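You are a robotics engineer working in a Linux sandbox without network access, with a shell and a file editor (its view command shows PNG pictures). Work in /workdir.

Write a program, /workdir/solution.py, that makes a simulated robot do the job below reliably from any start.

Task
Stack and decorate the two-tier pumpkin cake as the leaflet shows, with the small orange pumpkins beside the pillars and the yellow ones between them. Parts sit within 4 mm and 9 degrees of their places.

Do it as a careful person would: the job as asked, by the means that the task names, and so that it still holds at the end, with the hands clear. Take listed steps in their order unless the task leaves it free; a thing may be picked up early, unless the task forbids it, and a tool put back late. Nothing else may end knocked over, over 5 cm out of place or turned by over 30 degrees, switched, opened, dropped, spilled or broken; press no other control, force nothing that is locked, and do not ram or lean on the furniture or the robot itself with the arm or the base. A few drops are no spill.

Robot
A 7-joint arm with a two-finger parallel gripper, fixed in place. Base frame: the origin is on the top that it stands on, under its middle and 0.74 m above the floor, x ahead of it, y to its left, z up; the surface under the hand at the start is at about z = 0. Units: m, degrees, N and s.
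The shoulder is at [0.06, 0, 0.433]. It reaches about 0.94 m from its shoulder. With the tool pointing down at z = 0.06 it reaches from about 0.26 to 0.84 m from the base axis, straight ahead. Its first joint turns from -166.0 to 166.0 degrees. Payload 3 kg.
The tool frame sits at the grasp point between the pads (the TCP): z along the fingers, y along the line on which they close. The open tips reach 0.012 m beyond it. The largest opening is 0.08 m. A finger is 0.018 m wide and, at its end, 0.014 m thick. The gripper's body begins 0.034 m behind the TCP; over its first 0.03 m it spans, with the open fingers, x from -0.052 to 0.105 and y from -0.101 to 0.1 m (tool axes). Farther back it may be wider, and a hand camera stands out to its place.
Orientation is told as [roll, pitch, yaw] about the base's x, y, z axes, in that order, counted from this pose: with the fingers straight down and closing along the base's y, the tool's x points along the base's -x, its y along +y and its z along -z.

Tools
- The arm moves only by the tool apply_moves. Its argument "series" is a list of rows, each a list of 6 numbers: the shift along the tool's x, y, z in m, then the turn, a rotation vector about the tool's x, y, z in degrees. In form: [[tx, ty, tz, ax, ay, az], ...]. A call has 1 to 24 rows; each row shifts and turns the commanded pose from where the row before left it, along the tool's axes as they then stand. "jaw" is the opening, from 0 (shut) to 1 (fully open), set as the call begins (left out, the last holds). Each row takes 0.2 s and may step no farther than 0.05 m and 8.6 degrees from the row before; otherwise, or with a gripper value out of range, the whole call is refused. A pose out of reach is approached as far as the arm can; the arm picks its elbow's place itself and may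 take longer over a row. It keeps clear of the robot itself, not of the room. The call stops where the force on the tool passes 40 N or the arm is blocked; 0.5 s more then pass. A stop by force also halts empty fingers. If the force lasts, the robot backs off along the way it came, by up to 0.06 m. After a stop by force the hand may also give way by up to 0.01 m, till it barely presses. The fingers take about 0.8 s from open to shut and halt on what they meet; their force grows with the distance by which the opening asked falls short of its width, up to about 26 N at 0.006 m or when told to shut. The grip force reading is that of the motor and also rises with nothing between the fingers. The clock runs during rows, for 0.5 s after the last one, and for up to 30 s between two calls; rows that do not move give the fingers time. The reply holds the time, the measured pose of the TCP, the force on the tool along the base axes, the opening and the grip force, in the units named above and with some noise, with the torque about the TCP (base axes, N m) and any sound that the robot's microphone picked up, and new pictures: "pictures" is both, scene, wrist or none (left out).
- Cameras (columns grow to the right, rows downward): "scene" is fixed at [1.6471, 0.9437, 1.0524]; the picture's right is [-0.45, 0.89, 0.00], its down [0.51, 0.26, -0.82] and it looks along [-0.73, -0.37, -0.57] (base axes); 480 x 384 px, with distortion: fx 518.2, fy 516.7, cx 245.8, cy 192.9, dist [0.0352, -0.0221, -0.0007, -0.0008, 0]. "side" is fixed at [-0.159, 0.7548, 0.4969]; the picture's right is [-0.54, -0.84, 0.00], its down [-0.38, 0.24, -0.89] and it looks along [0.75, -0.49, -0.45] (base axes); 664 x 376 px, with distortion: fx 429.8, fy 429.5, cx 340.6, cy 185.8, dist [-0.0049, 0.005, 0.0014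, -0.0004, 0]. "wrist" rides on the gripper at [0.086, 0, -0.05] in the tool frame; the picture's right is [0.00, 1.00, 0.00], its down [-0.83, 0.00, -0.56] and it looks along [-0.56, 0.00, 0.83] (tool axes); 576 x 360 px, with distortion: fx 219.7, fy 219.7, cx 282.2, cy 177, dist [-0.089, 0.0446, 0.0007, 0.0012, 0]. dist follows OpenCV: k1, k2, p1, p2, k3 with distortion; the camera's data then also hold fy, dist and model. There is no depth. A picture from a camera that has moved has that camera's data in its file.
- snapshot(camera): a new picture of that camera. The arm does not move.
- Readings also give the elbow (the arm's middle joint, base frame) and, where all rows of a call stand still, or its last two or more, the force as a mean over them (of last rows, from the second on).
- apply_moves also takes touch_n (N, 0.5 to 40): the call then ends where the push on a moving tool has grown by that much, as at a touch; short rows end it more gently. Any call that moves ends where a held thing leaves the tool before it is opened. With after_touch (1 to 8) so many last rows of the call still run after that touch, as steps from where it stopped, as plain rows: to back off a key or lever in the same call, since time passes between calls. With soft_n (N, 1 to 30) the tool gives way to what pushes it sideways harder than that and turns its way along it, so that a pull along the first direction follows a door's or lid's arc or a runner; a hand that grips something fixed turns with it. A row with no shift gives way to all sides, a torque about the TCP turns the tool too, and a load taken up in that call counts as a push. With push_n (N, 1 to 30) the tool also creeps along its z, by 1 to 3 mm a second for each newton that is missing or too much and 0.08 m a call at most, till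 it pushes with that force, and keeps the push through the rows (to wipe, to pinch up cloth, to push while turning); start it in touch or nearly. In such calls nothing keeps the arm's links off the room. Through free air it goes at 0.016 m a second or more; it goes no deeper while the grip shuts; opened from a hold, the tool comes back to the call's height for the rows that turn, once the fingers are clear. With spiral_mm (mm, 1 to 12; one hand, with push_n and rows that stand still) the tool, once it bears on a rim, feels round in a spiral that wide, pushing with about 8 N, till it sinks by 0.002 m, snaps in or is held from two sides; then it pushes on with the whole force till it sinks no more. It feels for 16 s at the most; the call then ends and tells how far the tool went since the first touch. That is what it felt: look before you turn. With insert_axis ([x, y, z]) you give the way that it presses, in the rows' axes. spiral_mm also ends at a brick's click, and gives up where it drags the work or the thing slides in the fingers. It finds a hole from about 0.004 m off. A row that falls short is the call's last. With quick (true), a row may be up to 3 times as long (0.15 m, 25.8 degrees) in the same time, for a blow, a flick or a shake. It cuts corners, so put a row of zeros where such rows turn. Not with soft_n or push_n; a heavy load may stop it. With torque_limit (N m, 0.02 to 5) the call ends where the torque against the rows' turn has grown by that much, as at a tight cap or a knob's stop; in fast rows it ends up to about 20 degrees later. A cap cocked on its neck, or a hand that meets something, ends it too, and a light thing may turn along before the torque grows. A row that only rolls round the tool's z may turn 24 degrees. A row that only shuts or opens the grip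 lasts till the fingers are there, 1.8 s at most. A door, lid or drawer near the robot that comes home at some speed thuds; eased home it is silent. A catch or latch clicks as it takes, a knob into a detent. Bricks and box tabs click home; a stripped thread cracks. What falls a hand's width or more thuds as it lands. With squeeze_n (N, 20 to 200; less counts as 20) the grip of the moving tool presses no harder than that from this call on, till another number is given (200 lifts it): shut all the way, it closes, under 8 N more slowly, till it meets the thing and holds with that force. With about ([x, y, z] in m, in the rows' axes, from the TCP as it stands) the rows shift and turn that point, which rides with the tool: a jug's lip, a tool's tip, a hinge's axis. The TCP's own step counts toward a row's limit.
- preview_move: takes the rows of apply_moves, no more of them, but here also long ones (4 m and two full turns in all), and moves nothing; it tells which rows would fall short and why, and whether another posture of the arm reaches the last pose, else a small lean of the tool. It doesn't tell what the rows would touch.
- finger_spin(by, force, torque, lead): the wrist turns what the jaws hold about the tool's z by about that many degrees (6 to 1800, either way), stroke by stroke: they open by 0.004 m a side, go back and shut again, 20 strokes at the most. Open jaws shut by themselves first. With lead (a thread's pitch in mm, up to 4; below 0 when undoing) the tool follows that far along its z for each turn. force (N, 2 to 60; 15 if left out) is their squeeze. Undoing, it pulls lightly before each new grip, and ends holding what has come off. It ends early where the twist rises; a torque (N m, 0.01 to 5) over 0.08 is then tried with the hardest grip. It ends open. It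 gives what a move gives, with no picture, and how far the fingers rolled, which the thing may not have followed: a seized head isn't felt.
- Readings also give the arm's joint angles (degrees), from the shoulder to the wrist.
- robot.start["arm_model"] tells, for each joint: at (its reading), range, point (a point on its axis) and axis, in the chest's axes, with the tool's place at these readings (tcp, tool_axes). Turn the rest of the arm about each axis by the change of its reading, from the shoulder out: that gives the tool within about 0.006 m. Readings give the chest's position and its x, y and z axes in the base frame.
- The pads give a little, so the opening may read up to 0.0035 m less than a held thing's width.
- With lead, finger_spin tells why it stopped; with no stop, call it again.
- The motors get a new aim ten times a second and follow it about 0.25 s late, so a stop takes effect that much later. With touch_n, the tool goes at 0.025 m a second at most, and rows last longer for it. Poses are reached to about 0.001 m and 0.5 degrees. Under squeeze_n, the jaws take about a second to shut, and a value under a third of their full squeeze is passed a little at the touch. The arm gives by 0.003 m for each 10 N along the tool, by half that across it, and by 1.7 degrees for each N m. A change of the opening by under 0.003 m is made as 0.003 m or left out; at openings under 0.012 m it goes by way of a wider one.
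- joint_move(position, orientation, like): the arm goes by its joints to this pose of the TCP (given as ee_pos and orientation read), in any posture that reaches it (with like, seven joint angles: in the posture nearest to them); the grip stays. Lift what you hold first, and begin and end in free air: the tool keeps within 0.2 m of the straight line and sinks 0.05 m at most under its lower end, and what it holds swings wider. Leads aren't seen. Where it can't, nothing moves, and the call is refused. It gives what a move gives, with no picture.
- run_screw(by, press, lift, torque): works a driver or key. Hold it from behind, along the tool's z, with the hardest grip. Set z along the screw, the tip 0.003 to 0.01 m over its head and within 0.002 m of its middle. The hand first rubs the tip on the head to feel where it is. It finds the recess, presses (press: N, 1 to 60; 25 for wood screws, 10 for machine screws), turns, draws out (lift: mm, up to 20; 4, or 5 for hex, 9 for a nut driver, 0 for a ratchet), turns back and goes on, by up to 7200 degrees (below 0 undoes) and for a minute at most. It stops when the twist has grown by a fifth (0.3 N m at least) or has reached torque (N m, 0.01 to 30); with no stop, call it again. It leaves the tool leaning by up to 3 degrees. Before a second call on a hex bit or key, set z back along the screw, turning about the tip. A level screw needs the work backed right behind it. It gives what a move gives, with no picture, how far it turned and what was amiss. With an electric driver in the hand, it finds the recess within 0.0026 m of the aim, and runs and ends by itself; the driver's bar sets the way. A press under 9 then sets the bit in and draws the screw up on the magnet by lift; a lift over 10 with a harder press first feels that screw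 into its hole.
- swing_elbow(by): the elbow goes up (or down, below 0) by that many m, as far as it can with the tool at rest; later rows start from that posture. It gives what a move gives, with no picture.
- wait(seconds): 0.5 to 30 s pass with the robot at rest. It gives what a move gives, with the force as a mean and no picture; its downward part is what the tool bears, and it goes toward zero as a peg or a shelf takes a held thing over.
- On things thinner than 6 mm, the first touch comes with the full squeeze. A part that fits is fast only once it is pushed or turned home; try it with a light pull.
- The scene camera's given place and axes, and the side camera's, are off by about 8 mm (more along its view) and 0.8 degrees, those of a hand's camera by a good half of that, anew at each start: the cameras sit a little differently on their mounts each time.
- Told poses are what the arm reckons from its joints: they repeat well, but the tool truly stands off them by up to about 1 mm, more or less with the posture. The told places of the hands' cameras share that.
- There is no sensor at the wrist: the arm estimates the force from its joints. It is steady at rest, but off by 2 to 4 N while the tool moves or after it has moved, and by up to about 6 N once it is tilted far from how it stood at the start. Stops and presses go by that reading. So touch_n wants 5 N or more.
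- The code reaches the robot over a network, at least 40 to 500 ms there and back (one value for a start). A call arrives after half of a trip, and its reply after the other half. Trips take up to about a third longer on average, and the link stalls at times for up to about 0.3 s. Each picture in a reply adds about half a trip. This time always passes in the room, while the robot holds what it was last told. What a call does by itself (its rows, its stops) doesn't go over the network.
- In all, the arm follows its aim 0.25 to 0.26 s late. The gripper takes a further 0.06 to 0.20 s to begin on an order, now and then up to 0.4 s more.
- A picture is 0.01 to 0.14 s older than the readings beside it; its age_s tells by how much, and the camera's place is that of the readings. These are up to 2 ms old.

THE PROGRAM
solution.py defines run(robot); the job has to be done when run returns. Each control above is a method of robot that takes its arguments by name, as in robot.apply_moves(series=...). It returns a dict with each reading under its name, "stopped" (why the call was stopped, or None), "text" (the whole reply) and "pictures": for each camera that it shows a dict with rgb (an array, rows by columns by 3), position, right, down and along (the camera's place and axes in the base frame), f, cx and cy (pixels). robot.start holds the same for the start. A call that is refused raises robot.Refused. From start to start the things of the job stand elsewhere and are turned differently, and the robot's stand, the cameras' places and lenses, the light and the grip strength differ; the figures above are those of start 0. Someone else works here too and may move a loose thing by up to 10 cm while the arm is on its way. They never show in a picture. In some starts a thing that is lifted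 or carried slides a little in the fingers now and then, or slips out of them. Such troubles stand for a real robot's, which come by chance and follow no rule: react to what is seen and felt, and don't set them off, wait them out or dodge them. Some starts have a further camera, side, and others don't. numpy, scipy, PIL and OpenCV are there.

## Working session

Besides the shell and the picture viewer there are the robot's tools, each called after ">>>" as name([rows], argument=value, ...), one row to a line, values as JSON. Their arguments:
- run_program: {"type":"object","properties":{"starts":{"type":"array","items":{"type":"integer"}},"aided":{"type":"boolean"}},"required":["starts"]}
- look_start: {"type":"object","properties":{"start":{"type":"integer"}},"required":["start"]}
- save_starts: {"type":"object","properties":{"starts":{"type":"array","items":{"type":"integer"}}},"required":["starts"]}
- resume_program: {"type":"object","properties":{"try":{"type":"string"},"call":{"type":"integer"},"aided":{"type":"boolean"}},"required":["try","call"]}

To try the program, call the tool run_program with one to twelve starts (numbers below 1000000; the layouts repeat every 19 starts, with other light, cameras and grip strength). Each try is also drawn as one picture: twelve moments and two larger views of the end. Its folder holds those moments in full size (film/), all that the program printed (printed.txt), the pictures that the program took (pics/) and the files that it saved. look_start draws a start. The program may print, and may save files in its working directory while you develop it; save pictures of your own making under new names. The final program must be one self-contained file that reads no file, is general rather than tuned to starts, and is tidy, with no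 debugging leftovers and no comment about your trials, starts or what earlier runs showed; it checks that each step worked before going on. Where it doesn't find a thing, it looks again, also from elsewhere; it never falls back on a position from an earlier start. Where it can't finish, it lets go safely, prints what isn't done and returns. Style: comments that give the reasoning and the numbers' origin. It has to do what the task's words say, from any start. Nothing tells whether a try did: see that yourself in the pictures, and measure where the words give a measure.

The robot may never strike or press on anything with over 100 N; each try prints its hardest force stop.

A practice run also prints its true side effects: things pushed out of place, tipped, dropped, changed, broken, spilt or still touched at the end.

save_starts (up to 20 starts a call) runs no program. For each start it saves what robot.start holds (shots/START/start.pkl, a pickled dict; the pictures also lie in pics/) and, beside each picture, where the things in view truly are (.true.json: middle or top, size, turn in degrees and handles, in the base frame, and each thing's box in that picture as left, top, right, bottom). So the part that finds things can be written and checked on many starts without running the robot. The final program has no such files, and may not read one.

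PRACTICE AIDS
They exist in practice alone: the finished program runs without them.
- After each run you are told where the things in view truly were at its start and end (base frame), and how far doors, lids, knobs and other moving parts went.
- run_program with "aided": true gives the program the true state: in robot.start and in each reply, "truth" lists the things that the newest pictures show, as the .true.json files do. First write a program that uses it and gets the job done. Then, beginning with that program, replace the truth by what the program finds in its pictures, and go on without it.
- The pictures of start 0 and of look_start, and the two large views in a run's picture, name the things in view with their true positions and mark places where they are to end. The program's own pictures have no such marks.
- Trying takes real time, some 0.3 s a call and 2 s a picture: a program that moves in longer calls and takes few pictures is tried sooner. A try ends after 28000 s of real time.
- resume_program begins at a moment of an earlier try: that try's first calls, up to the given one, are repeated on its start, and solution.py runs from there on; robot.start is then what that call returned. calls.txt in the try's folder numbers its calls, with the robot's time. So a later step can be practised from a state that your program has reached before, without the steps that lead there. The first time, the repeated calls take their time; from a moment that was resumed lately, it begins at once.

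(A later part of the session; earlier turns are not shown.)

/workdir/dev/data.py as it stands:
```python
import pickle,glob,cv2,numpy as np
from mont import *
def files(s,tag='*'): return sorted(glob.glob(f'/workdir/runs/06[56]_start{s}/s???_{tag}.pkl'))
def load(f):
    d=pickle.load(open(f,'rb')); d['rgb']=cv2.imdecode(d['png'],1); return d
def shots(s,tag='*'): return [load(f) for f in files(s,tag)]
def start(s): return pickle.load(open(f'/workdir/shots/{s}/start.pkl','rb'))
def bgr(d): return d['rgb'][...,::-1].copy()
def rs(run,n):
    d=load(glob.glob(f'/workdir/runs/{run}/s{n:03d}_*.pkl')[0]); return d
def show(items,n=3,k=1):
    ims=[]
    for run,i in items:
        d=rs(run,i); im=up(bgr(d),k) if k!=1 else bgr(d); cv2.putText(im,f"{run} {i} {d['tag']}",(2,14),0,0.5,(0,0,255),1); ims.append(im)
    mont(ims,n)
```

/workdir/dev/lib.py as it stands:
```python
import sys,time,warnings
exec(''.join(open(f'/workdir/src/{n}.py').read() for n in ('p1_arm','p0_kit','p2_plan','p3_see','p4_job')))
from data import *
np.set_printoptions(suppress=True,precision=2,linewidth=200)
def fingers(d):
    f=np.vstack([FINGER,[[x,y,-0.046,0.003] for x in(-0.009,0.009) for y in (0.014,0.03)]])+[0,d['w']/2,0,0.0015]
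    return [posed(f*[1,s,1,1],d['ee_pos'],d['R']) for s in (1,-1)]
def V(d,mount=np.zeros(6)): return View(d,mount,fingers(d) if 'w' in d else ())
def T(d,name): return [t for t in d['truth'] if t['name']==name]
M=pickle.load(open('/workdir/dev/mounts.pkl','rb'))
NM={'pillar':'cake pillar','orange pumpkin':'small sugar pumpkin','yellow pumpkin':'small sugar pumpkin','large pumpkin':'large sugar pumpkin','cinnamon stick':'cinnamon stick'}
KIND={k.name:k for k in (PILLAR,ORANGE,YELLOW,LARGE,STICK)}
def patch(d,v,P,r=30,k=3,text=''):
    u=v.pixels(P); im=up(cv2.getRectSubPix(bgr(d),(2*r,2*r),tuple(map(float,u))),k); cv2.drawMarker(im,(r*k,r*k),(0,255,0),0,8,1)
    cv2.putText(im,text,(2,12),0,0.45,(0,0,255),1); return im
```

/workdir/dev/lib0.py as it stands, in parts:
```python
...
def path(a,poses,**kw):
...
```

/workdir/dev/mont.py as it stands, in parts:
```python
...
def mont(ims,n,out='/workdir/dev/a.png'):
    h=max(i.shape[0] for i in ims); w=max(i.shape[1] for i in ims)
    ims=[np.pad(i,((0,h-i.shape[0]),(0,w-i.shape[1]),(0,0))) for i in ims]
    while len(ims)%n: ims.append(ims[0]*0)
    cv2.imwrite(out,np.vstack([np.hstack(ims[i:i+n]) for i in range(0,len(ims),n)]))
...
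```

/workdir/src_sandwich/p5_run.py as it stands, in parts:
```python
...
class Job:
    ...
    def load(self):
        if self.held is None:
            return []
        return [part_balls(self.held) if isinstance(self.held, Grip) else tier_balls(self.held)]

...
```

```bash
cd /workdir; ls runs/117_start2/*.pkl | wc -l; python3 - <<'E'
import sys; sys.path.insert(0,'dev')
from lib import *
show([('117_start2',i) for i in (0,1,3,4,12,19)],n=3)
for i in (0,1,2,3,4,7,10,19):
    t=T(rs('117_start2',i),'small cake tier')[0]; print(i,t['centre'],t['size'],t['foot_top_z'],[u['centre'][2] for u in T(rs('117_start2',i),'cake pillar')])
E
cat dev/mont.py; grep -n -i "sound\|STOP" runs/117_start2/log.txt | head
```

```text
20
0 [0.466, 0.256, 0.148] [0.136, 0.136, 0.066] [0.115, 0.181] [0.07, 0.07, 0.07]
1 [0.465, 0.256, 0.148] [0.136, 0.136, 0.066] [0.114, 0.182] [0.07, 0.07, 0.07]
2 [0.466, 0.255, 0.158] [0.136, 0.136, 0.066] [0.117, 0.199] [0.07, 0.07, 0.07]
3 [0.466, 0.255, 0.17] [0.136, 0.136, 0.066] [0.129, 0.211] [0.07, 0.07, 0.07]
4 [0.465, 0.255, 0.148] [0.136, 0.136, 0.066] [0.114, 0.181] [0.07, 0.07, 0.07]
7 [0.465, 0.255, 0.148] [0.136, 0.136, 0.066] [0.113, 0.182] [0.07, 0.07, 0.07]
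10 [0.465, 0.255, 0.147] [0.136, 0.136, 0.066] [0.114, 0.181] [0.07, 0.07, 0.07]
19 [0.465, 0.255, 0.146] [0.136, 0.136, 0.066] [0.112, 0.181] [0.07, 0.07, 0.07]
import cv2,numpy as np,sys
def mont(ims,n,out='/workdir/dev/a.png'):
    h=max(i.shape[0] for i in ims); w=max(i.shape[1] for i in ims)
    ims=[np.pad(i,((0,h-i.shape[0]),(0,w-i.shape[1]),(0,0))) for i in ims]
    while len(ims)%n: ims.append(ims[0]*0)
    cv2.imwrite(out,np.vstack([np.hstack(ims[i:i+n]) for i in range(0,len(ims),n)]))
def up(i,k): return cv2.resize(i,None,fx=k,fy=k,interpolation=cv2.INTER_CUBIC)
def gam(i,g): return (255*(i/255.)**g).astype(np.uint8)
```

View /workdir/dev/a.png

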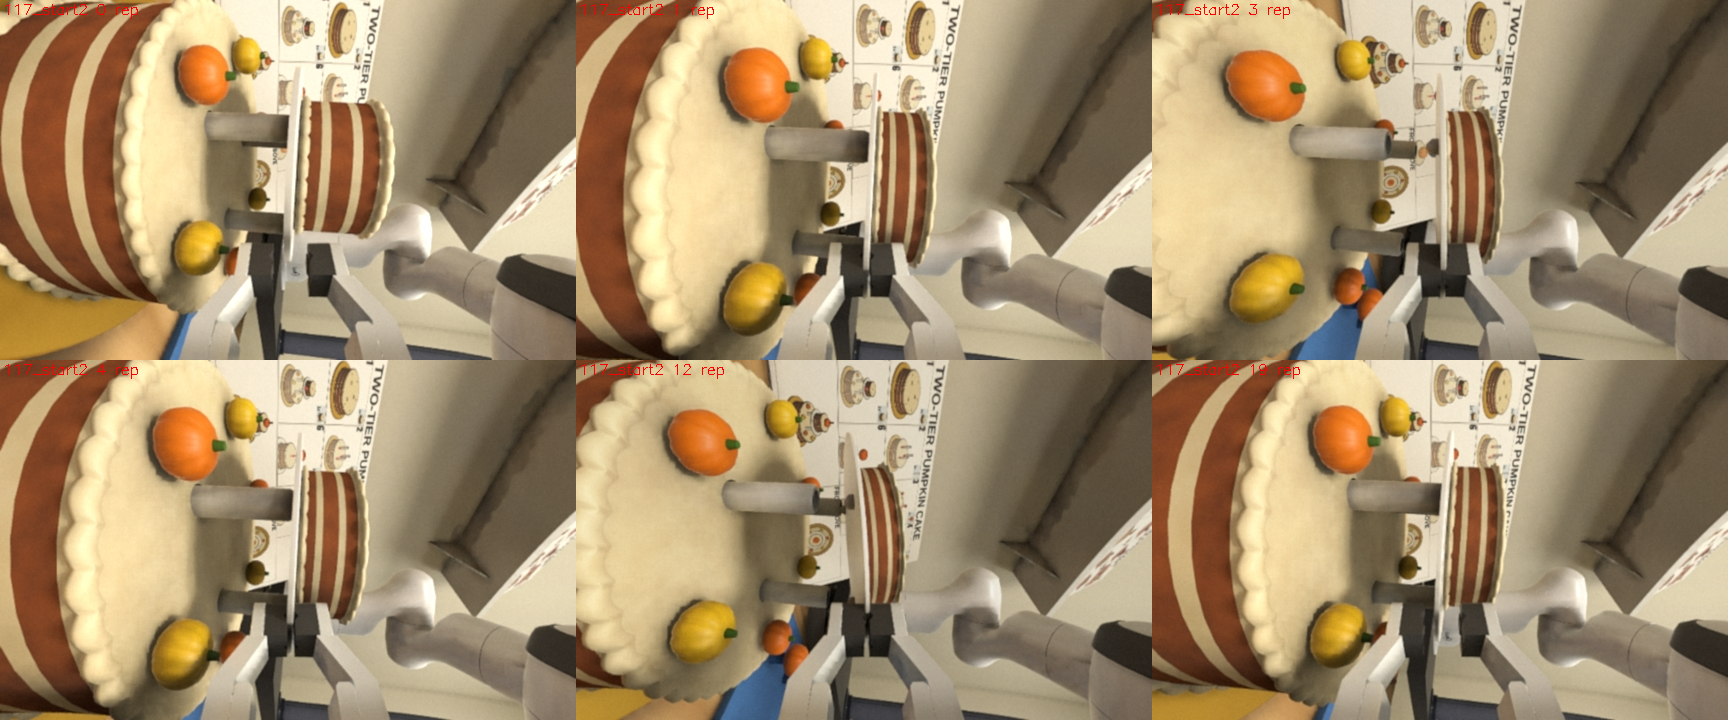

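```bash
cd /workdir; head -60 runs/117_start2/all.txt | cut -c1-130 | sed -n '1,22p'; grep -l "broken" runs/0[23]*_start0/* 2>/dev/null | head
```

```text
1 apply 3 jaw 0.0160 457.8 [0.4116, 0.3665, 0.2483] [76.0, 0.0, -154.2] [2.1, -2.9, 1.9] 0.0156 0.1 
2 joint 0  459.6 [0.4661, 0.3543, 0.198] [84.2, -0.1, -180.0] [2.1, -1.6, 3.7] 0.0156 0.0 
3 apply 4  461.1 [0.4656, 0.3446, 0.1322] [84.2, -0.1, -179.9] [1.1, -2.5, 3.6] 0.0156 0.0 
4 apply 1  462.1 [0.4655, 0.3445, 0.1321] [84.1, -0.1, -179.9] [1.1, -2.5, 3.4] 0.0156 0.1 
5 apply 4  463.7 [0.4658, 0.3204, 0.1296] [84.2, -0.1, -179.9] [2.9, -1.5, 3.2] 0.0156 0.1 
6 apply 1  464.6 [0.4656, 0.3221, 0.1297] [84.1, -0.1, -179.9] [3.2, -3.3, 3.4] 0.0156 0.1 
7 apply 1  465.4 [0.4656, 0.3206, 0.1294] [84.2, -0.1, -179.9] [2.4, -2.9, 2.8] 0.0156 0.0 
8 apply 3 jaw 0.0000 467.3 [0.4652, 0.3208, 0.1298] [84.4, -0.2, -179.8] [1.9, -3.2, 4.4] 0.0034 18.5 
9 apply 1  468.1 [0.4653, 0.3209, 0.1299] [84.4, -0.2, -179.8] [1.9, -3.2, 4.3] 0.0031 17.8 
10 apply 6  470.7 [0.4657, 0.3211, 0.1465] [83.8, 0.1, -179.8] [1.1, -1.8, -1.4] 0.002 18.7 
11 apply 1  471.5 [0.4657, 0.3211, 0.1465] [83.8, 0.1, -179.8] [1.0, -1.8, -1.5] 0.002 18.6 
12 apply 5  473.4 [0.4658, 0.3215, 0.1588] [83.8, 0.0, -179.8] [2.7, -3.3, 0.5] 0.002 18.8 
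13 apply 1  478.0 [0.4658, 0.3215, 0.1587] [83.8, 0.1, -179.8] [2.8, -3.3, 0.6] 0.002 18.9 
14 apply 15  481.9 [0.4654, 0.3211, 0.1315] [84.7, 0.1, -179.8] [2.7, -3.7, 6.3] 0.0027 20.8 
15 apply 3 jaw 0.0160 483.8 [0.4652, 0.3207, 0.1311] [84.7, -0.1, -179.8] [3.5, -1.1, 2.1] 0.0167 0.1 
16 apply 1  484.7 [0.4654, 0.3205, 0.1298] [84.0, -0.1, -179.8] [2.5, -3.7, 2.8] 0.0167 0.1 
17 apply 1  485.5 [0.4651, 0.3227, 0.1303] [84.0, -0.1, -179.8] [1.4, -2.1, 3.0] 0.0167 0.1 
18 apply 1  486.4 [0.4661, 0.3236, 0.1303] [84.0, -0.2, -179.8] [1.2, -2.1, 2.1] 0.0167 0.1 
19 apply 1  487.2 [0.4652, 0.3228, 0.1291] [84.0, -0.1, -179.8] [1.4, -2.9, 2.7] 0.0167 0.1 
20 apply 3 jaw 0.0000 489.0 [0.4652, 0.3226, 0.1295] [84.4, -0.1, -179.8] [1.0, -3.2, 4.0] 0.0031 19.6 
21 apply 1  489.9 [0.4651, 0.3226, 0.1295] [84.4, -0.1, -179.8] [1.0, -3.2, 3.9] 0.0031 19.8 
22 apply 6  492.4 [0.4651, 0.323, 0.1459] [83.9, 0.1, -179.8] [1.1, -2.5, 0.8] 0.002 18.1 
```

```bash
cd /workdir; ls runs/033_start0 runs/039_start0 | tr '\n' ' '; python3 - <<'E'
import sys,glob,pickle; sys.path.insert(0,'dev')
from lib import *
ims=[]
for run in ('033_start0','039_start0'):
    fs=sorted(glob.glob(f'runs/{run}/s*.pkl'))
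    for f in (fs[0],fs[len(fs)//3],fs[2*len(fs)//3],fs[-1]):
        d=pickle.load(open(f,'rb')); im=d['rgb'][...,::-1].copy() if 'rgb' in d else cv2.imdecode(d['png'],1); im=im[:,100:476].copy(); cv2.putText(im,f[5:],(2,14),0,0.5,(0,0,255),1); ims.append(im)
mont(ims,4)
E
```

```text
runs/033_start0: calls.txt film film.png pics printed.txt s000_a7.pkl s000_a7.png s001_g.pkl s001_g.png s002_a12.pkl s002_a12.png s003_a17.pkl s003_a17.png s004_a21.pkl s004_a21.png s005_a24.pkl s005_a24.png s006_a27.pkl s006_a27.png s007_a31.pkl s007_a31.png s008_lift.pkl s008_lift.png s009_level.pkl s009_level.png s010_level.pkl s010_level.png solution.py  runs/039_start0: calls.txt film film.png pics printed.txt s000_o0.012.pkl s000_o0.012.png s001_o0.015.pkl s001_o0.015.png s002_o0.018.pkl s002_o0.018.png s003_g.pkl s003_g.png s004_a12.pkl s004_a12.png s005_a17.pkl s005_a17.png s006_a21.pkl s006_a21.png s007_a24.pkl s007_a24.png s008_a27.pkl s008_a27.png s009_a31.pkl s009_a31.png s010_lift.pkl s010_lift.png s011_level.pkl s011_level.png s012_level.pkl s012_level.png solution.py 
```

View /workdir/dev/a.png

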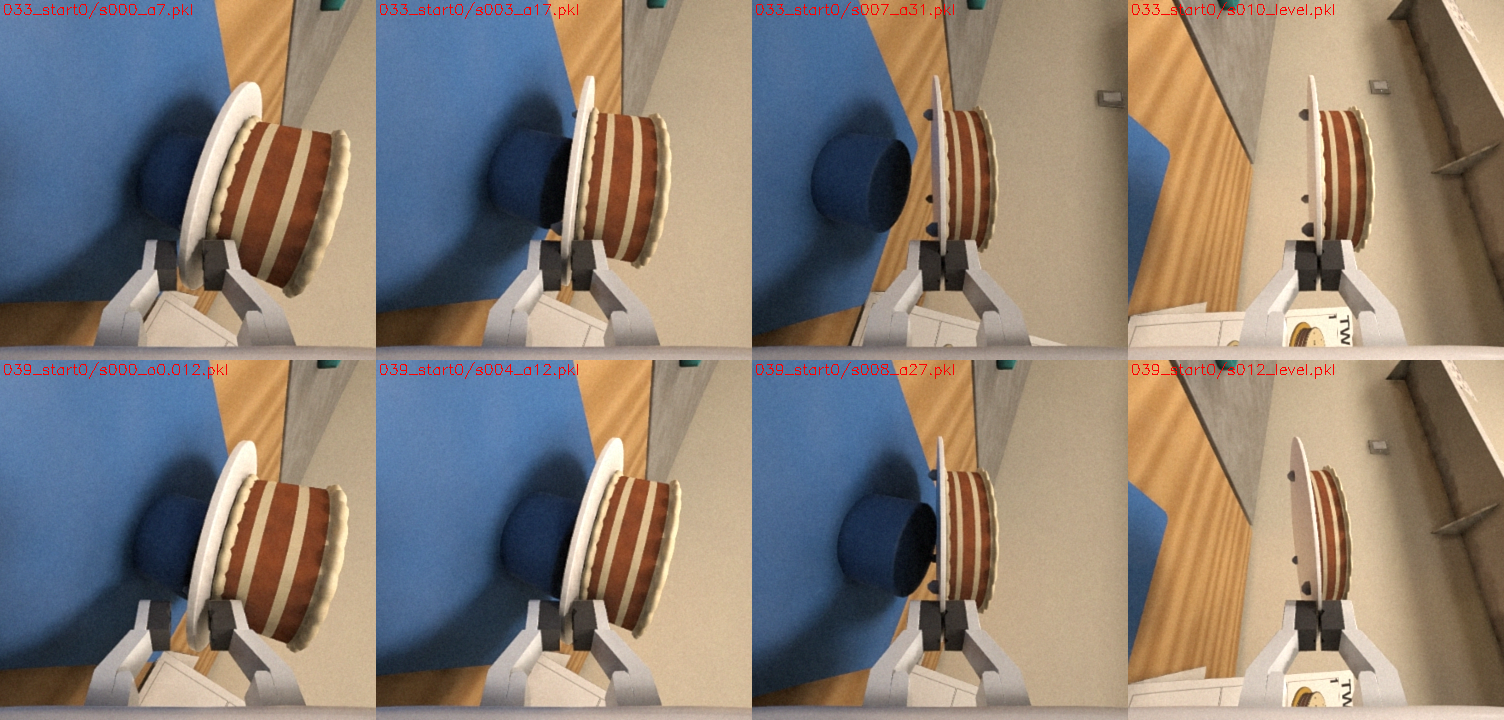

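```bash
cd /workdir; for r in 094 095 096 097 098 099 100 101 102 103 104 105 106; do for d in runs/${r}_start*; do echo "== $d"; head -c 900 $d/printed.txt | cut -c1-170 | head -9; done; done
```

```text
== runs/094_start0
clock: 427.6
ee_pos: [0.7443, 0.2359, 0.1009]
orientation: [71.8, 0.0, -157.0]
contact_force: [1.3, -5.5, -3.2]
mean force: [0.85, -5.23, -2.69]
moment: [0.24, 0.14, -0.2]
grip_width: 0.0407
grip_force: 12.7
joint angles: [37.6, 79.1, -7.1, 52.5, -62.4, 83.3, -138.7]
== runs/095_start0
Traceback (most recent call last):
  File "solution.py", line 1601, in run
    series(robot,arm,0.047); rep('a',0.15)
    ~~~~~~^^^^^^^^^^^^^^^^^
  File "solution.py", line 1597, in series
== runs/096_start0
0.047 47.5/3.9 202,21 202,21 202,21 202,21 202,21 202,21 202,21 202,21 202,21 202,21 202,21 202,21 202,21 202,21 202,21 202,21 202,21 202,21 202,21 202,21 202,21 202,21 4
a  al 0.3 z 60.7 tilt 20.8 | heel 42.0 79.4 p 18.3 rel 46.1 [ 0.5 -5.  -1.9] 0.0475 4.0 -174.0
== runs/097_start0
0 0.0475 1.7:47.9/1.1S 3.2:43.6/15.5 4.1:48.6/2.6 5.0:48.2/2.1   al 4.5 z 59.0 tilt 21.6 | heel 41.4 78.7 p 18.1 rel 49.9 [ 1.5 -4.7 -1.7] 0.0482 2.1 -173.0
0 0.0465 2.5:46.4/0.1S 3.4:46.4/0.0 4.3:46.4/0.2 5.2:46.4/0.1   al 65.0 z 36.8 tilt 21.9 | heel 40.9 79.5 p 18.3 rel 114.4 [ 0.9 -4.1 -0.9] 0.0464 0.0 -172.0
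0 0.046 1.3:45.7/0.0 2.2:45.7/0.1 3.1:45.7/0.0 4.0:45.7/0.0   al 65.1 z 36.8 tilt 21.8 | heel 40.8 79.8 p 18.3 rel 114.4 [ 0.9 -4.3 -0.8] 0.0457 0.0 -172.0
0 0.0455 1.1:45.7/0.1 2.0:45.7/0.0 2.8:45.7/0.0 3.7:45.7/0.0   al 65.0 z 36.8 tilt 21.9 | heel 40.8 79.7 p 18.3 rel 114.3 [ 0.8 -4.1 -0.9] 0.0457 0.1 -172.0
0 0.045 1.1:44.6/0.1 2.0:44.6/0.0 2.9:44.6/0.0 3.8:44.6/0.1   al 65.0 z 36.8 tilt 21.9 | heel 40.4 80.1 p 18.3 rel 114.1 [ 0.9 -4.3 -0.7] 0.0446 0.0 -172.0
0 0.0465 1.0:46.4/0.1 1.9:46.4/0.0 2.8:46.4/0.0 3.7:46.4/0.0   al 65.1 z 36.8 tilt 21.8 | heel 40.7 79.2 p 18.3 rel 
== runs/098_start0
0.0475 2.1:48.6/1.7S 2.9:42.1/11.9S 3.8:47.2/0.1 4.7:47.2/0.1 [ -0.3 -10.7 106.2] 24
== runs/099_start11
0.043 2.0:43.2/0.9S 3.5:43.2/0.0 5.1:43.2/0.0 [-15.8 139.3] 23 0.066
== runs/100_start0
0.043 2.3:43.9/3.4S 3.6:44.3/4.6 4.9:44.3/4.9 [-8.9 43.9] 23 0.066
0.043 1.6:42.8/0.4S 2.9:43.6/2.4 4.2:43.6/2.2 [-10.4  55.1] 24 0.066
0.043 1.4:42.8/0.0 2.7:42.8/0.0 4.0:42.8/0.0 [-14.4 139.4] 23 0.066
== runs/101_start11
0.051 1.5:49.4/3.2S 49.6/3.0 None [-7.8 40.3] 20
0.05 1.7:50.2/2.4 50.0/2.8 stopped in row 1: the held thing left the tool; the commanded pose is now the measured one [-7.  42.6] 20
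0.049 1.4:42.0/12.8S 48.2/1.2 None [-7.6 51.1] 21
0.048 1.5:47.0/2.0S 46.8/2.2 None [-7.8 53.1] 21
0.047 1.7:44.4/0.1 47.6/0.1 None [ -7.5 119.9] 21
== runs/102_start11
0.051 1.6:50.2/3.7S 50.0/2.2 None [-6.7 41.5] 20
0.05 1.8:50.0/2.5 50.0/2.2 stopped in row 1: the held thing left the tool; the commanded pose is now the measured one [-8.2 44.8] 21
0.049 2.6:49.2/1.7S 49.0/1.1 None [-6.7 49.5] 20
0.048 1.7:48.0/0.1 48.0/0.1 None [ -8.7 108.7] 23
== runs/103_start11
0.0008 72.0 71.2>72.0,72.0(1.5) 70.4>72.0,72.0(1.5) 69.6>69.0,69.0(1.6) 68.8>69.0,69.0(1.5)
0.0012 72.0 70.8>72.0,72.0(1.6) 69.6>69.0,69.0(1.5) 68.4>69.0,69.0(1.6) 67.2>69.0,69.0(1.5)
0.0016 72.0 70.4>72.0,72.0(1.5) 68.8>69.0,69.0(1.5) 67.2>69.0,69.0(1.5) 65.6>66.0,66.0(1.6)
0.002 72.0 70.0>69.0,69.0(1.6) 68.0>69.0,69.0(1.6) 66.0>66.0,66.0(1.5) 64.0>63.0,63.0(1.5)
0.0025 72.0 69.5>69.0,69.0(1.5) 67.0>66.0,66.0(1.6) 64.5>66.0,66.0(1.6) 62.0>62.0,62.0(1.6)
== runs/104_start11
before  al -4.6 z 57.9 tilt 9.6 | heel 47.3 64.5 p 17.8 rel 43.3 [ 4.1 -0.6 -0.8] 0.08 0.2 -166.0
ask 50.5: 50.8/3.5 48.5 48.8 48.5 48.0 47.5 47.8 47.5 47.9 | 50.4/2.2  stopped in row 1: th
ask 48.4: 48.2/3.2 44.9 44.6 44.9 44.9 44.7 45.0 44.7 44.8 | 48.2/3.6 stopped in row 1: th 
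ask 45.4: 45.6/0.9 42.2 38.6 41.4 41.4 41.5 41.4 41.5 41.6 | 45.2/0.2 stopped in row 1: th 
ask 46.1: 45.2/0.0 41.6 41.5 41.5 41.5 41.5 41.6 41.6 41.6 | 45.2/0.0  
closed  al 73.1 z 32.7 tilt 21.2 | heel 41.3 80.3 p 18.2 rel 123.9 [ 3.6 -0.6 -1.3] 0.0452 0.1 -172.0
ask 50.5: 50.2/0.1 46.9 46.7 46.8 46.5 47.0 46.7 46.8 46.7 | 50.2/0.0  
ask 48.4: 50.2/0.0 46.5 46.5 46.6 46.6 46.7 47.1 46.9 46.8 | 50.2/0.0  
ask 45.4: 45.2/0.1 41.6 41.6 41.5 41.6 41.5 41.5 41.5 41.5 | 45.2/0.0  
== runs/105_start0
shut 0.0432 26.0
A 46.2: 46.4/0.0 46.4/0.0 46.4/0.0
A 45.7: 45.4/0.1 45.4/0.0 45.4/0.1
A 45.2: 45.4/0.0 45.4/0.0 45.4/0.1
A 44.7: 44.3/0.1 44.3/0.1 44.3/0.2
A 44.2: 44.3/0.1 44.3/0.0 44.3/0.1
A 43.7: 44.3/2.7 44.3/2.2 44.3/3.0
A 43.2: 44.3/2.4 44.3/2.9 44.3/2.2
A 42.2: 43.9/7.2 43.9/8.2 43.9/7.5
== runs/105_start11
shut 0.0428 43.7
A 45.8: 45.6/0.0 45.6/0.1 45.6/0.0
A 45.3: 45.6/0.0 45.6/0.1 45.6/0.0
A 44.8: 44.8/0.1 44.8/0.1 44.8/0.1
A 44.3: 44.8/0.1 44.8/0.0 44.8/0.1
A 43.8: 43.8/0.4 43.8/0.6 43.8/0.0
A 43.3: 43.6/3.1 43.6/3.0 43.6/3.8
A 42.8: 43.6/4.1 43.6/4.1 43.6/3.9
A 41.8: 43.4/8.3 43.4/8.0 43.4/7.7
== runs/106_start0
shut 0.0432 26.0
still 43.2 44.3/3.0 1.7s 44.3/3.0 44.3/3.2 44.3/2.3
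still 42.2 43.9/7.3 1.5s 43.9/7.7 43.9/7.8 43.9/7.7
still 41.2 43.6/10.2 1.5s 43.6/10.1 43.6/10.2 43.6/10.1
still 40.2 43.6/15.6 1.7s 43.6/15.4 43.6/14.9 43.6/15.2
still 39.2 43.6/15.2 2.0s 43.6/15.6 43.6/15.8 43.6/15.9
moving 41.2: 43.9/10.1 43.9/10.0 43.9/10.1
moving 40.2: 43.6/15.0 43.6/15.5 43.6/15.0
moving 39.2: 43.6/17.5 43.6/17.2 43.6/17.5
```

```bash
cd /workdir; ls; ls src src_sandwich dev; wc -l src/*.py src_sandwich/*.py; cat dev/mk.sh dev/mkr.sh
```

```text
__pycache__
dev
pics
runs
shots
solution.py
src
src_sandwich
start0
dev:
_state.py
a.png
all_scene.png
all_side.png
all_wrist.png
b.png
ba.py
base.py
body.py
c.png
data.py
debug.py
e.py
e0.py
e1.py
e2.py
ed.py
flat.py
job_truth.py
lay.py
lib.py
lib0.py
mk.sh
mkr.sh
mont.py
mounts.pkl
offl.py
ov.py
plan0.py
pr.sh
reach.py
rect.py
ser.py
show.py
sq.py
t.py
t2.py
tier_t.py
w.py

src:
p0_kit.py
p1_arm.py
p2_plan.py
p3_see.py
p4_job.py
p5_run.py

src_sandwich:
p0_kit.py
p1_arm.py
p2_plan.py
p3_see.py
p4_job.py
p5_run.py
    51 src/p0_kit.py
   188 src/p1_arm.py
   176 src/p2_plan.py
   430 src/p3_see.py
   210 src/p4_job.py
   440 src/p5_run.py
    51 src_sandwich/p0_kit.py
   187 src_sandwich/p1_arm.py
   175 src_sandwich/p2_plan.py
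   430 src_sandwich/p3_see.py
   206 src_sandwich/p4_job.py
   440 src_sandwich/p5_run.py
  2984 total
cd /workdir; cat src/p1_arm.py src/p0_kit.py src/p2_plan.py src/p3_see.py src/p4_job.py src/p5_run.py "$@" > solution.py; python -m py_compile solution.py
# mkr.sh statefile script
cd /workdir; (echo "STATE='''"; cat $1; echo "'''.strip()") > dev/_state.py; sh dev/mk.sh dev/debug.py dev/_state.py $2
```

```bash
cd /workdir; cat src/p1_arm.py src/p0_kit.py src/p2_plan.py
```

```text
"""Stacks and decorates the two-tier pumpkin cake, in the leaflet's order.

Lengths are in m, angles in degrees, forces in N; places are in the base frame, table at z = 0.
Sizes of the kit and of the hand are fixed; every place is found anew in the pictures.
"""
import itertools
from collections import namedtuple

import cv2
import numpy as np
from scipy.ndimage import gaussian_filter1d, map_coordinates
from scipy.optimize import least_squares
from scipy.spatial.transform import Rotation

UP = np.array([0.0, 0.0, 1.0])
FINGERS_DOWN = np.diag([-1.0, 1.0, -1.0])   # the tool's axes at orientation [0, 0, 0]
FULL_OPENING = 0.08


class Trouble(Exception):
    """A step did not work; the caller looks again and retries, or gives up."""


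# ---------------------------------------------------------------------------------- geometry

def heading(azimuth):
    return np.array([np.cos(np.radians(azimuth)), np.sin(np.radians(azimuth)), 0.0])


def azimuth_of(v):
    return np.degrees(np.arctan2(v[1], v[0]))


def wrap(angle, period=360.0):
    return (angle + period / 2) % period - period / 2


def at_height(point, z):
    return np.array([point[0], point[1], z])


def apart(a, b):
    """Distance seen from above."""
    return np.hypot(a[0] - b[0], a[1] - b[1])


def unit(v):
    return v / np.linalg.norm(v, axis=-1, keepdims=True)


def turned(axis, angle):
    return Rotation.from_euler(axis, angle, degrees=True).as_matrix()


def leaning(yaw, lean):
    """Tool axes with level jaws and the fingers tipped by `lean` from straight down toward `yaw`."""
    return turned('z', yaw) @ turned('y', -lean) @ FINGERS_DOWN


def sideways(azimuth, pitch):
    """Tool axes with one finger above the other, coming from `azimuth`, `pitch` below level."""
    out, s, c = heading(azimuth), np.sin(np.radians(pitch)), np.cos(np.radians(pitch))
    y, z = c * UP - s * out, -c * out - s * UP
    return np.stack([np.cross(y, z), y, z], axis=1)


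# --------------------------------------------------------------------------------------- arm

class Kinematics:
    """The arm as robot.start describes it; used to pick postures and to check their paths."""

    def __init__(self, start):
        model, axes = start['arm_model'], np.array(start['chest axes']).T
        origin = np.array(start['chest position'])
        self.q0 = np.array(model['at'])
        self.low, self.high = np.array(model['range']).T
        self.points = np.array(model['point']) @ axes.T + origin
        self.axes = unit(np.array(model['axis']) @ axes.T)
        self.tcp = axes @ model['tcp'] + origin
        self.tool = Rotation.from_matrix(axes @ np.array(model['tool_axes']).T).as_matrix()

    def forward(self, q):
        """The tool's place and axes, and each joint's point and axis."""
        turns = Rotation.from_rotvec(self.axes * np.radians(q - self.q0)[:, None]).as_matrix()
        R, shift = np.eye(3), np.zeros(3)
        points, axes = np.empty((7, 3)), np.empty((7, 3))
        for i in range(7):
            points[i], axes[i] = R @ self.points[i] + shift, R @ self.axes[i]
            R = R @ turns[i]
            shift = points[i] - R @ self.points[i]
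        return R @ self.tcp + shift, R @ self.tool, points, axes

    def inverse(self, p, R, seed):
        """Damped least squares; the spare joint keeps the elbow up and the joints off their ends."""
        q = np.array(seed, float)
        for i in range(60):
            place, tool, points, axes = self.forward(q)
            error = np.r_[p - place, 0.3 * Rotation.from_matrix(R @ tool.T).as_rotvec()]
            if i > 14 and np.linalg.norm(error) < 2e-4:
                return q
            jacobian = np.vstack([np.cross(axes, place - points).T, 0.3 * axes.T])
            inverse = jacobian.T @ np.linalg.inv(jacobian @ jacobian.T + 1e-4 * np.eye(6))
            wish = 0.5 * (np.exp((self.low - q) / 8) - np.exp((q - self.high) / 8))
            wish[2] -= 0.8 * np.radians(q[2])
            change = inverse @ error + (i < 14) * (wish - inverse @ (jacobian @ wish))
            change *= min(1.0, 0.3 / (np.abs(change).max() + 1e-9))
            q = np.clip(q + np.degrees(change), self.low + 1, self.high - 1)
        return None

    def seeds(self, p, R):
        """First guesses: the arm turned toward the point, the wrist straight or bent either way."""
        toward = azimuth_of(p - self.points[0])
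        if abs(R[2, 1]) > 0.7:
            left = np.sign(wrap(azimuth_of(R[:, 2]) - toward))
            return [np.array([toward - 10 * left, 50, 0, 100, 90 * left, 60, -90 + 35 * left])]
        roll = (toward - azimuth_of(R[:, 1]) + 90 + 225) % 360 - 225
        return [np.array([toward, 20, 0, 125, 0, 45, roll])]

    def margin(self, q):
        return min((q - self.low).min(), (self.high - q).min())


class Arm:
    """The robot's calls, with poses in the base frame."""

    def __init__(self, robot):
        self.robot, self.reply = robot, robot.start
        self.aim = self.p, self.R       # the commanded pose, from which the rows count
        self.trim = np.zeros(3)         # what has to be added to an aim for the tool to get there

    p = property(lambda self: np.array(self.reply['ee_pos']))
    R = property(lambda self: turned('xyz', self.reply['orientation']) @ FINGERS_DOWN)
    q = property(lambda self: np.array(self.reply['joint angles']))
    force = property(lambda self: np.array(self.reply['contact_force']))
    width = property(lambda self: self.reply['grip_width'])
    squeeze = property(lambda self: self.reply['grip_force'])

    def _rows(self, p, R, step, turn):
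        p0, R0 = self.aim
        spin = Rotation.from_matrix(R0.T @ R).as_rotvec()
        count = max(1, int(np.ceil(max(np.linalg.norm(p - p0) / step,
                                       np.degrees(np.linalg.norm(spin)) / turn))))
        frames = [R0 @ Rotation.from_rotvec(spin * i / count).as_matrix() for i in range(count)]
        return [np.r_[frame.T @ (p - p0) / count, np.degrees(spin) / count].tolist() for frame in frames]

    def move(self, p, R, step=0.02, turn=6.0, rest=0, **options):
        """Goes straight to the pose, `step` per 0.2 s; returns why it was stopped, or None."""
        rows = self._rows(p + self.trim, R, step, turn) + [[0.0] * 6] * rest
        for first in range(0, len(rows), 24):
            self.reply = self.robot.apply_moves(series=rows[first:first + 24], **options)
            if self.reply['stopped']:
                self.aim, self.trim = (self.p, self.R), np.zeros(3)
                return self.reply['stopped']
        self.aim = p + self.trim, R
        return None

    def align(self, p, R, point=np.zeros(3)):
        """Goes to the pose and takes out what `point` (tool axes) is still off by, if over 0.4 mm."""
        stopped = self.move(p, R, step=0.006)
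        for _ in range(2):
            error = p + R @ point - (self.p + self.R @ point)
            if stopped or np.linalg.norm(error) < 0.0004:
                break
            self.trim = self.trim + np.clip(error, -0.005, 0.005)
            stopped = self.move(p, R)
        return stopped

    def swing(self, p, R, q):
        """Goes by the joints to the pose, in the posture nearest to q."""
        angles = Rotation.from_matrix(R @ FINGERS_DOWN).as_euler('xyz', degrees=True)
        self.reply = self.robot.joint_move(position=p.tolist(), orientation=angles.tolist(), like=q.tolist())
        self.aim = (self.p, self.R) if self.reply['stopped'] else (p, R)
        self.trim = np.zeros(3)
        return self.reply['stopped']

    def stay(self, rows=1, **options):
        self.reply = self.robot.apply_moves(series=[[0.0] * 6] * rows, **options)
        if self.reply['stopped']:
            self.aim, self.trim = (self.p, self.R), np.zeros(3)

    def jaws(self, opening, **options):
        self.stay(3, jaw=float(np.clip(opening / FULL_OPENING, 0, 1)), **options)

    def picture(self):
        """A still row first: a picture is up to 0.14 s older than the pose that comes with it."""
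        self.stay(pictures='wrist')
        return self.reply['pictures']['wrist']


# ----------------------------------------------------------------------------------- the kit

BOARD_TOP = 0.012
CAKE_TOP, CAKE_RADIUS = 0.078, 0.103                  # the large tier, with its piped edge
PILLAR_RING, PUMPKIN_RING = 0.045, 0.081              # the circles that its holes lie on
PILLAR_HOLE, PICK_HOLE, PILLAR_MOUTH, STICK_HOLE = 0.0082, 0.0029, 0.005, 0.0045    # radii
PILLAR_TOP = 0.127
PEDESTAL_TOP, PEDESTAL_RADIUS = 0.052, 0.03
PLATE_RADIUS, PLATE_THICKNESS, PEG_LENGTH = 0.068, 0.004, 0.012
TIER_RADIUS, TIER_HEIGHT = 0.047, 0.054               # the small tier, from the plate's underside
TIER_TOP = PILLAR_TOP + TIER_HEIGHT
SPONGE_HEIGHTS = (0.013, 0.024, 0.026, 0.028, 0.030, 0.042, 0.044)
CREAM_EDGES = ((0.016, 1), (0.0214, -1), (0.0333, 1), (0.0387, -1))     # height; +1: the cream is above
TIER_BOARD = ((-0.115, -0.1), (0.185, 0.1))           # corners, from the pedestal, x toward the pillars
LEAFLET_SIZE, LEAFLET_LEAN, LEAFLET_TOP = np.array([0.42, 0.308]), 30.5, 0.27    # the tallest thing

# A part that stands upright in a holder and goes upright into a hole. foot, top, holder (its rim)
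# and grip (the TCP) are heights while it is in the holder; `sunk` is how deep it goes into its hole.
# The grip is as high as still holds well, so that the finger tips stay off the icing. Leans: pillars
# stand at the edge of the reach, so the fingers point outward; for pumpkins the hand leans away
# from the pillars and the camera looks down on the hole; the stick stands close under the robot's
# plate and is taken almost from the side, with the pads' front half (`short`).
Kind = namedtuple('Kind', 'name radius foot top holder grip short sunk opening leans')
PILLAR = Kind('pillar', 0.008, 0.012, 0.127, 0.027, 0.118, 0.0, 0.066, 0.036, (15, 25, 35))
ORANGE = Kind('orange pumpkin', 0.0125, 0.014, 0.058, 0.034, 0.0505, 0.0, 0.020, 0.040, (-15, -22))
YELLOW = ORANGE._replace(name='yellow pumpkin')
LARGE = Kind('large pumpkin', 0.022, 0.014, 0.068, 0.034, 0.056, 0.0, 0.020, 0.060, (-15, -25, -35))
STICK = Kind('cinnamon stick', 0.004, 0.012, 0.052, 0.027, 0.0435, 0.004, 0.014, 0.020, (-40, -48, -55, -62))

# A hole in the large tier: the part that it takes, its circle and its azimuth from a pillar's hole.
Place = namedtuple('Place', 'kind ring angle')
PLACES = [Place(kind, ring, angle + offset)
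          for kind, ring, offset in ((PILLAR, PILLAR_RING, 0), (ORANGE, PUMPKIN_RING, 0), (YELLOW, PUMPKIN_RING, 60))
          for angle in (0, 120, 240)]
TOPPINGS = [Place(LARGE, 0, 0), Place(STICK, 0, 0)]     # on the small tier, one in the other

Pose = namedtuple('Pose', 'middle yaw')


def seated_top(kind, height):
    """The height of a part's top when it stands in a hole whose rim is at `height`."""
    return height - kind.sunk + kind.top - kind.foot


class Disc(Pose):
    """The large tier; yaw is the azimuth of a pillar's hole."""

    def hole(self, place):
        return at_height(self.middle + place.ring * heading(self.yaw + place.angle), CAKE_TOP)


# ---------------------------------------------------------------------------- keeping clear

def shell(low, high, radius=0.0, pitch=0.012):
    """Balls (x, y, z, radius) over the faces of a box."""
    ticks = [np.linspace(a, b, int(np.ceil((b - a) / pitch)) + 1) for a, b in zip(low, high)]
    grid = np.stack(np.meshgrid(*ticks), axis=-1).reshape(-1, 3)
    grid = grid[(np.isclose(grid, low) | np.isclose(grid, high)).any(axis=1)]
    return np.c_[grid, np.full(len(grid), radius)]


# The hand in the tool's axes, from the robot's data and its pictures.
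HAND = np.vstack([
    shell([-0.012, -0.092, -0.094], [0.012, 0.092, -0.046], 0.010, 0.016),      # body, front
    shell([-0.020, -0.092, -0.094], [0.020, 0.092, -0.070], 0.011, 0.020),      # body, back
    shell([-0.048, -0.016, -0.075], [-0.030, 0.016, -0.039], 0.004, 0.018),     # box opposite the camera
    shell([0.030, -0.004, -0.076], [0.074, 0.004, -0.054], 0.005),              # camera's bracket
    shell([0.076, -0.013, -0.078], [0.104, 0.013, -0.042], 0.004, 0.014),       # camera
    [[0, 0, z, 0.047] for z in (-0.125, -0.15, -0.18, -0.21, -0.245)],          # flange and wrist
    [[-0.035, -0.035, -0.127, 0.026], [-0.05, -0.05, -0.125, 0.026]],           # the wrist's bump
    [[0, y, -0.112, 0.012] for y in (0.05, 0.07, 0.09)]])                       # cable
HAND_CORNER = np.array([0.0, -0.092, -0.046, 0.010])    # the lowest ball when the fingers lie one above the other
FINGER = np.vstack([shell([-0.008, 0.001, -0.006], [0.008, 0.013, 0.011], 0.001, 0.006),
                    shell([-0.0085, 0.009, -0.018], [0.0085, 0.017, -0.012], 0.002, 0.009),
                    shell([-0.0085, 0.012, -0.034], [0.0085, 0.024, -0.025], 0.002, 0.009)])

# The black plate that carries the robot overhangs the table; its post stands at the back left.
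STAND = (np.array([-0.022, 0.0475, 0.0845]), np.eye(3), np.array([0.168, 0.1675, 0.0155]))
STAND_POST = (-0.15, 0.17, 0.04, 0.0, 1.0)


def hand_balls(opening):
    finger = FINGER + [0, opening / 2, 0, 0]
    return np.vstack([HAND, finger, finger * [1, -1, 1, 1]])


def posed(balls, p, R):
    return np.c_[balls[:, :3] @ R.T + p, balls[:, 3]]


def forearm_balls(points, axes):
    """The wrist joints, the plate along the forearm's side and the forearm."""
    wrist, along, side = points[4], axes[4], axes[5]
    balls = [(0, 0, 0.055), (0, 0.04, 0.056), (0, 0.078, 0.055), (0.05, 0.09, 0.04), (0.1, 0.08, 0.04),
             (0.15, 0.06, 0.045), (0.19, 0.02, 0.06), (0.24, 0, 0.06), (0.3, 0, 0.06)]
    return np.array([[*(wrist - back * along + out * side), r] for back, out, r in balls]
                    + [[*(wrist + 0.045 * unit(points[6] - wrist)), 0.055]])


class Obstacles:
    """Upright drums (x, y, radius, bottom, top) and boxes (middle, axes, half sizes) over a floor."""

    def __init__(self, drums=(), boxes=(), floor=0.0):
        self.drums = np.array([STAND_POST, *drums], float)
        self.boxes, self.floor = [STAND, *boxes], floor

    def gap(self, balls):
        x, y, z, r = balls.T[:, :, None]
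        cx, cy, radius, bottom, top = self.drums.T
        side, above = np.hypot(x - cx, y - cy) - radius, np.maximum(z - top, bottom - z)
        gaps = [(np.hypot(side.clip(0), above.clip(0)) + np.maximum(side, above).clip(None, 0) - r).min(),
                (z - r).min() - self.floor]
        for middle, axes, half in self.boxes:
            out = np.abs((balls[:, :3] - middle) @ axes) - half
            gaps.append((np.linalg.norm(out.clip(0), axis=1) + out.max(axis=1).clip(None, 0) - r[:, 0]).min())
        return min(gaps)


# One way of doing something: the tool's poses on it and the balls that ride with the tool at each.
Way = namedtuple('Way', 'cost poses balls note q', defaults=(None, None))


class Planner:
    """Chooses among ways by their room to spare, and finds joint paths between them."""

    AMPLE = 0.012       # more room than this is no better: places are known to a few mm

    def __init__(self, arm):
        self.arm, self.kin = arm, Kinematics(arm.robot.start)

    def sound(self, q):
        """The room behind the robot is unseen, so the elbow stays over the base or ahead of it."""
        return q is not None and self.kin.margin(q) > 4 and q[1] > -10 and abs(q[2]) < 35

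    def posture(self, p, R, seed=None):
        for start in self.kin.seeds(p, R) if seed is None else [seed]:
            q = self.kin.inverse(p, R, start)
            if self.sound(q):
                return q
        return None

    def arm_gap(self, q, obstacles):
        return obstacles.gap(forearm_balls(*self.kin.forward(q)[2:]))

    def best(self, ways, obstacles, least=0.001):
        """The cheapest way in reach, with its first posture; None if there is none."""
        ranked = []
        for way in ways:
            gap = self.AMPLE
            for (p, R), balls in zip(way.poses, way.balls):
                gap = min(gap, obstacles.gap(posed(balls, p, R)))
                if gap < least:
                    break
            else:
                ranked.append(way._replace(cost=way.cost + 2 * (1 - gap / self.AMPLE) ** 2))
        best = None
        for way in sorted(ranked, key=lambda w: w.cost):
            if best and way.cost >= best.cost:
                break
            postures = []
            for p, R in way.poses:
                q = self.posture(p, R, postures[-1] if postures else None)
                if q is None or self.arm_gap(q, obstacles) < least + 0.003:
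                    break
                postures.append(q)
            else:
                cramped = max(0.0, 1 - min(map(self.kin.margin, postures)) / 20)
                room = min(self.arm_gap(q, obstacles) for q in postures)
                cost = (way.cost + 0.5 * cramped ** 2 + 2 * max(0.0, 1 - room / (2 * self.AMPLE)) ** 2
                        + np.abs(postures[0] - self.arm.q).max() / 1500 + abs(postures[0][2]) / 150
                        + max(0.0, 20 - min(abs(q[5]) for q in postures)) / 100)
                if not best or cost < best.cost:
                    best = way._replace(cost=cost, q=postures[0])
        return best

    def gap_at(self, q, balls, obstacles):
        p, R, points, axes = self.kin.forward(q)
        return obstacles.gap(np.vstack([posed(balls, p, R), forearm_balls(points, axes)]))

    def leg_is_free(self, qa, qb, balls, obstacles):
        """Joints move evenly; 20 mm of room is asked for, or nearly as much as the ends have."""
        need = min(0.02, min(self.gap_at(q, balls, obstacles) for q in (qa, qb)) - 0.002)
        steps = np.linspace(qa, qb, int(np.abs(qb - qa).max() / 3) + 6)
        return all(self.gap_at(q, balls, obstacles) >= need for q in steps[1:-1])

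    def route(self, p, R, q, balls, obstacles):
        """Stops on the way to a pose: direct if free, else over ever higher points above both ends."""
        arm = self.arm

        def raised(place, tool, posture, z):
            if z < place[2] + 0.01:
                return []
            for out in (0.0, 0.05, 0.1, -0.05):
                via = at_height(place + out * heading(azimuth_of(place)), z)
                lifted = self.posture(via, tool, posture)
                if lifted is not None and self.gap_at(lifted, balls, obstacles) > 0.015:
                    return [(via, tool, lifted)]
            return []

        top = max(arm.p[2], p[2])
        for z in (0.0, top, top + 0.04, top + 0.08, top + 0.13, top + 0.19):
            stops = raised(arm.p, arm.R, arm.q, z) + raised(p, R, q, z) + [(p, R, q)]
            postures = [arm.q] + [stop[2] for stop in stops]
            if all(self.leg_is_free(a, b, balls, obstacles) for a, b in zip(postures, postures[1:])):
                return stops
        raise Trouble('no free path for the arm')

    def swing(self, p, R, q, splits=2):
        """A joint move that the robot refuses as too wide is made in halves."""
        try:
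            return self.arm.swing(p, R, q)
        except self.arm.robot.Refused as refusal:
            if not splits:
                raise Trouble(f'the arm refused a move ({refusal})')
        half = (self.arm.q + q) / 2
        return self.swing(*self.kin.forward(half)[:2], half, splits - 1) or self.swing(p, R, q, splits - 1)

    def travel(self, way, obstacles, balls=None):
        """Goes to the way's first pose; returns why it was stopped, or None."""
        balls = way.balls[0] if balls is None else balls
        for p, R, q in self.route(*way.poses[0], way.q, balls, obstacles):
            stopped = self.swing(p, R, q)
            if stopped:
                return stopped
        return None
```

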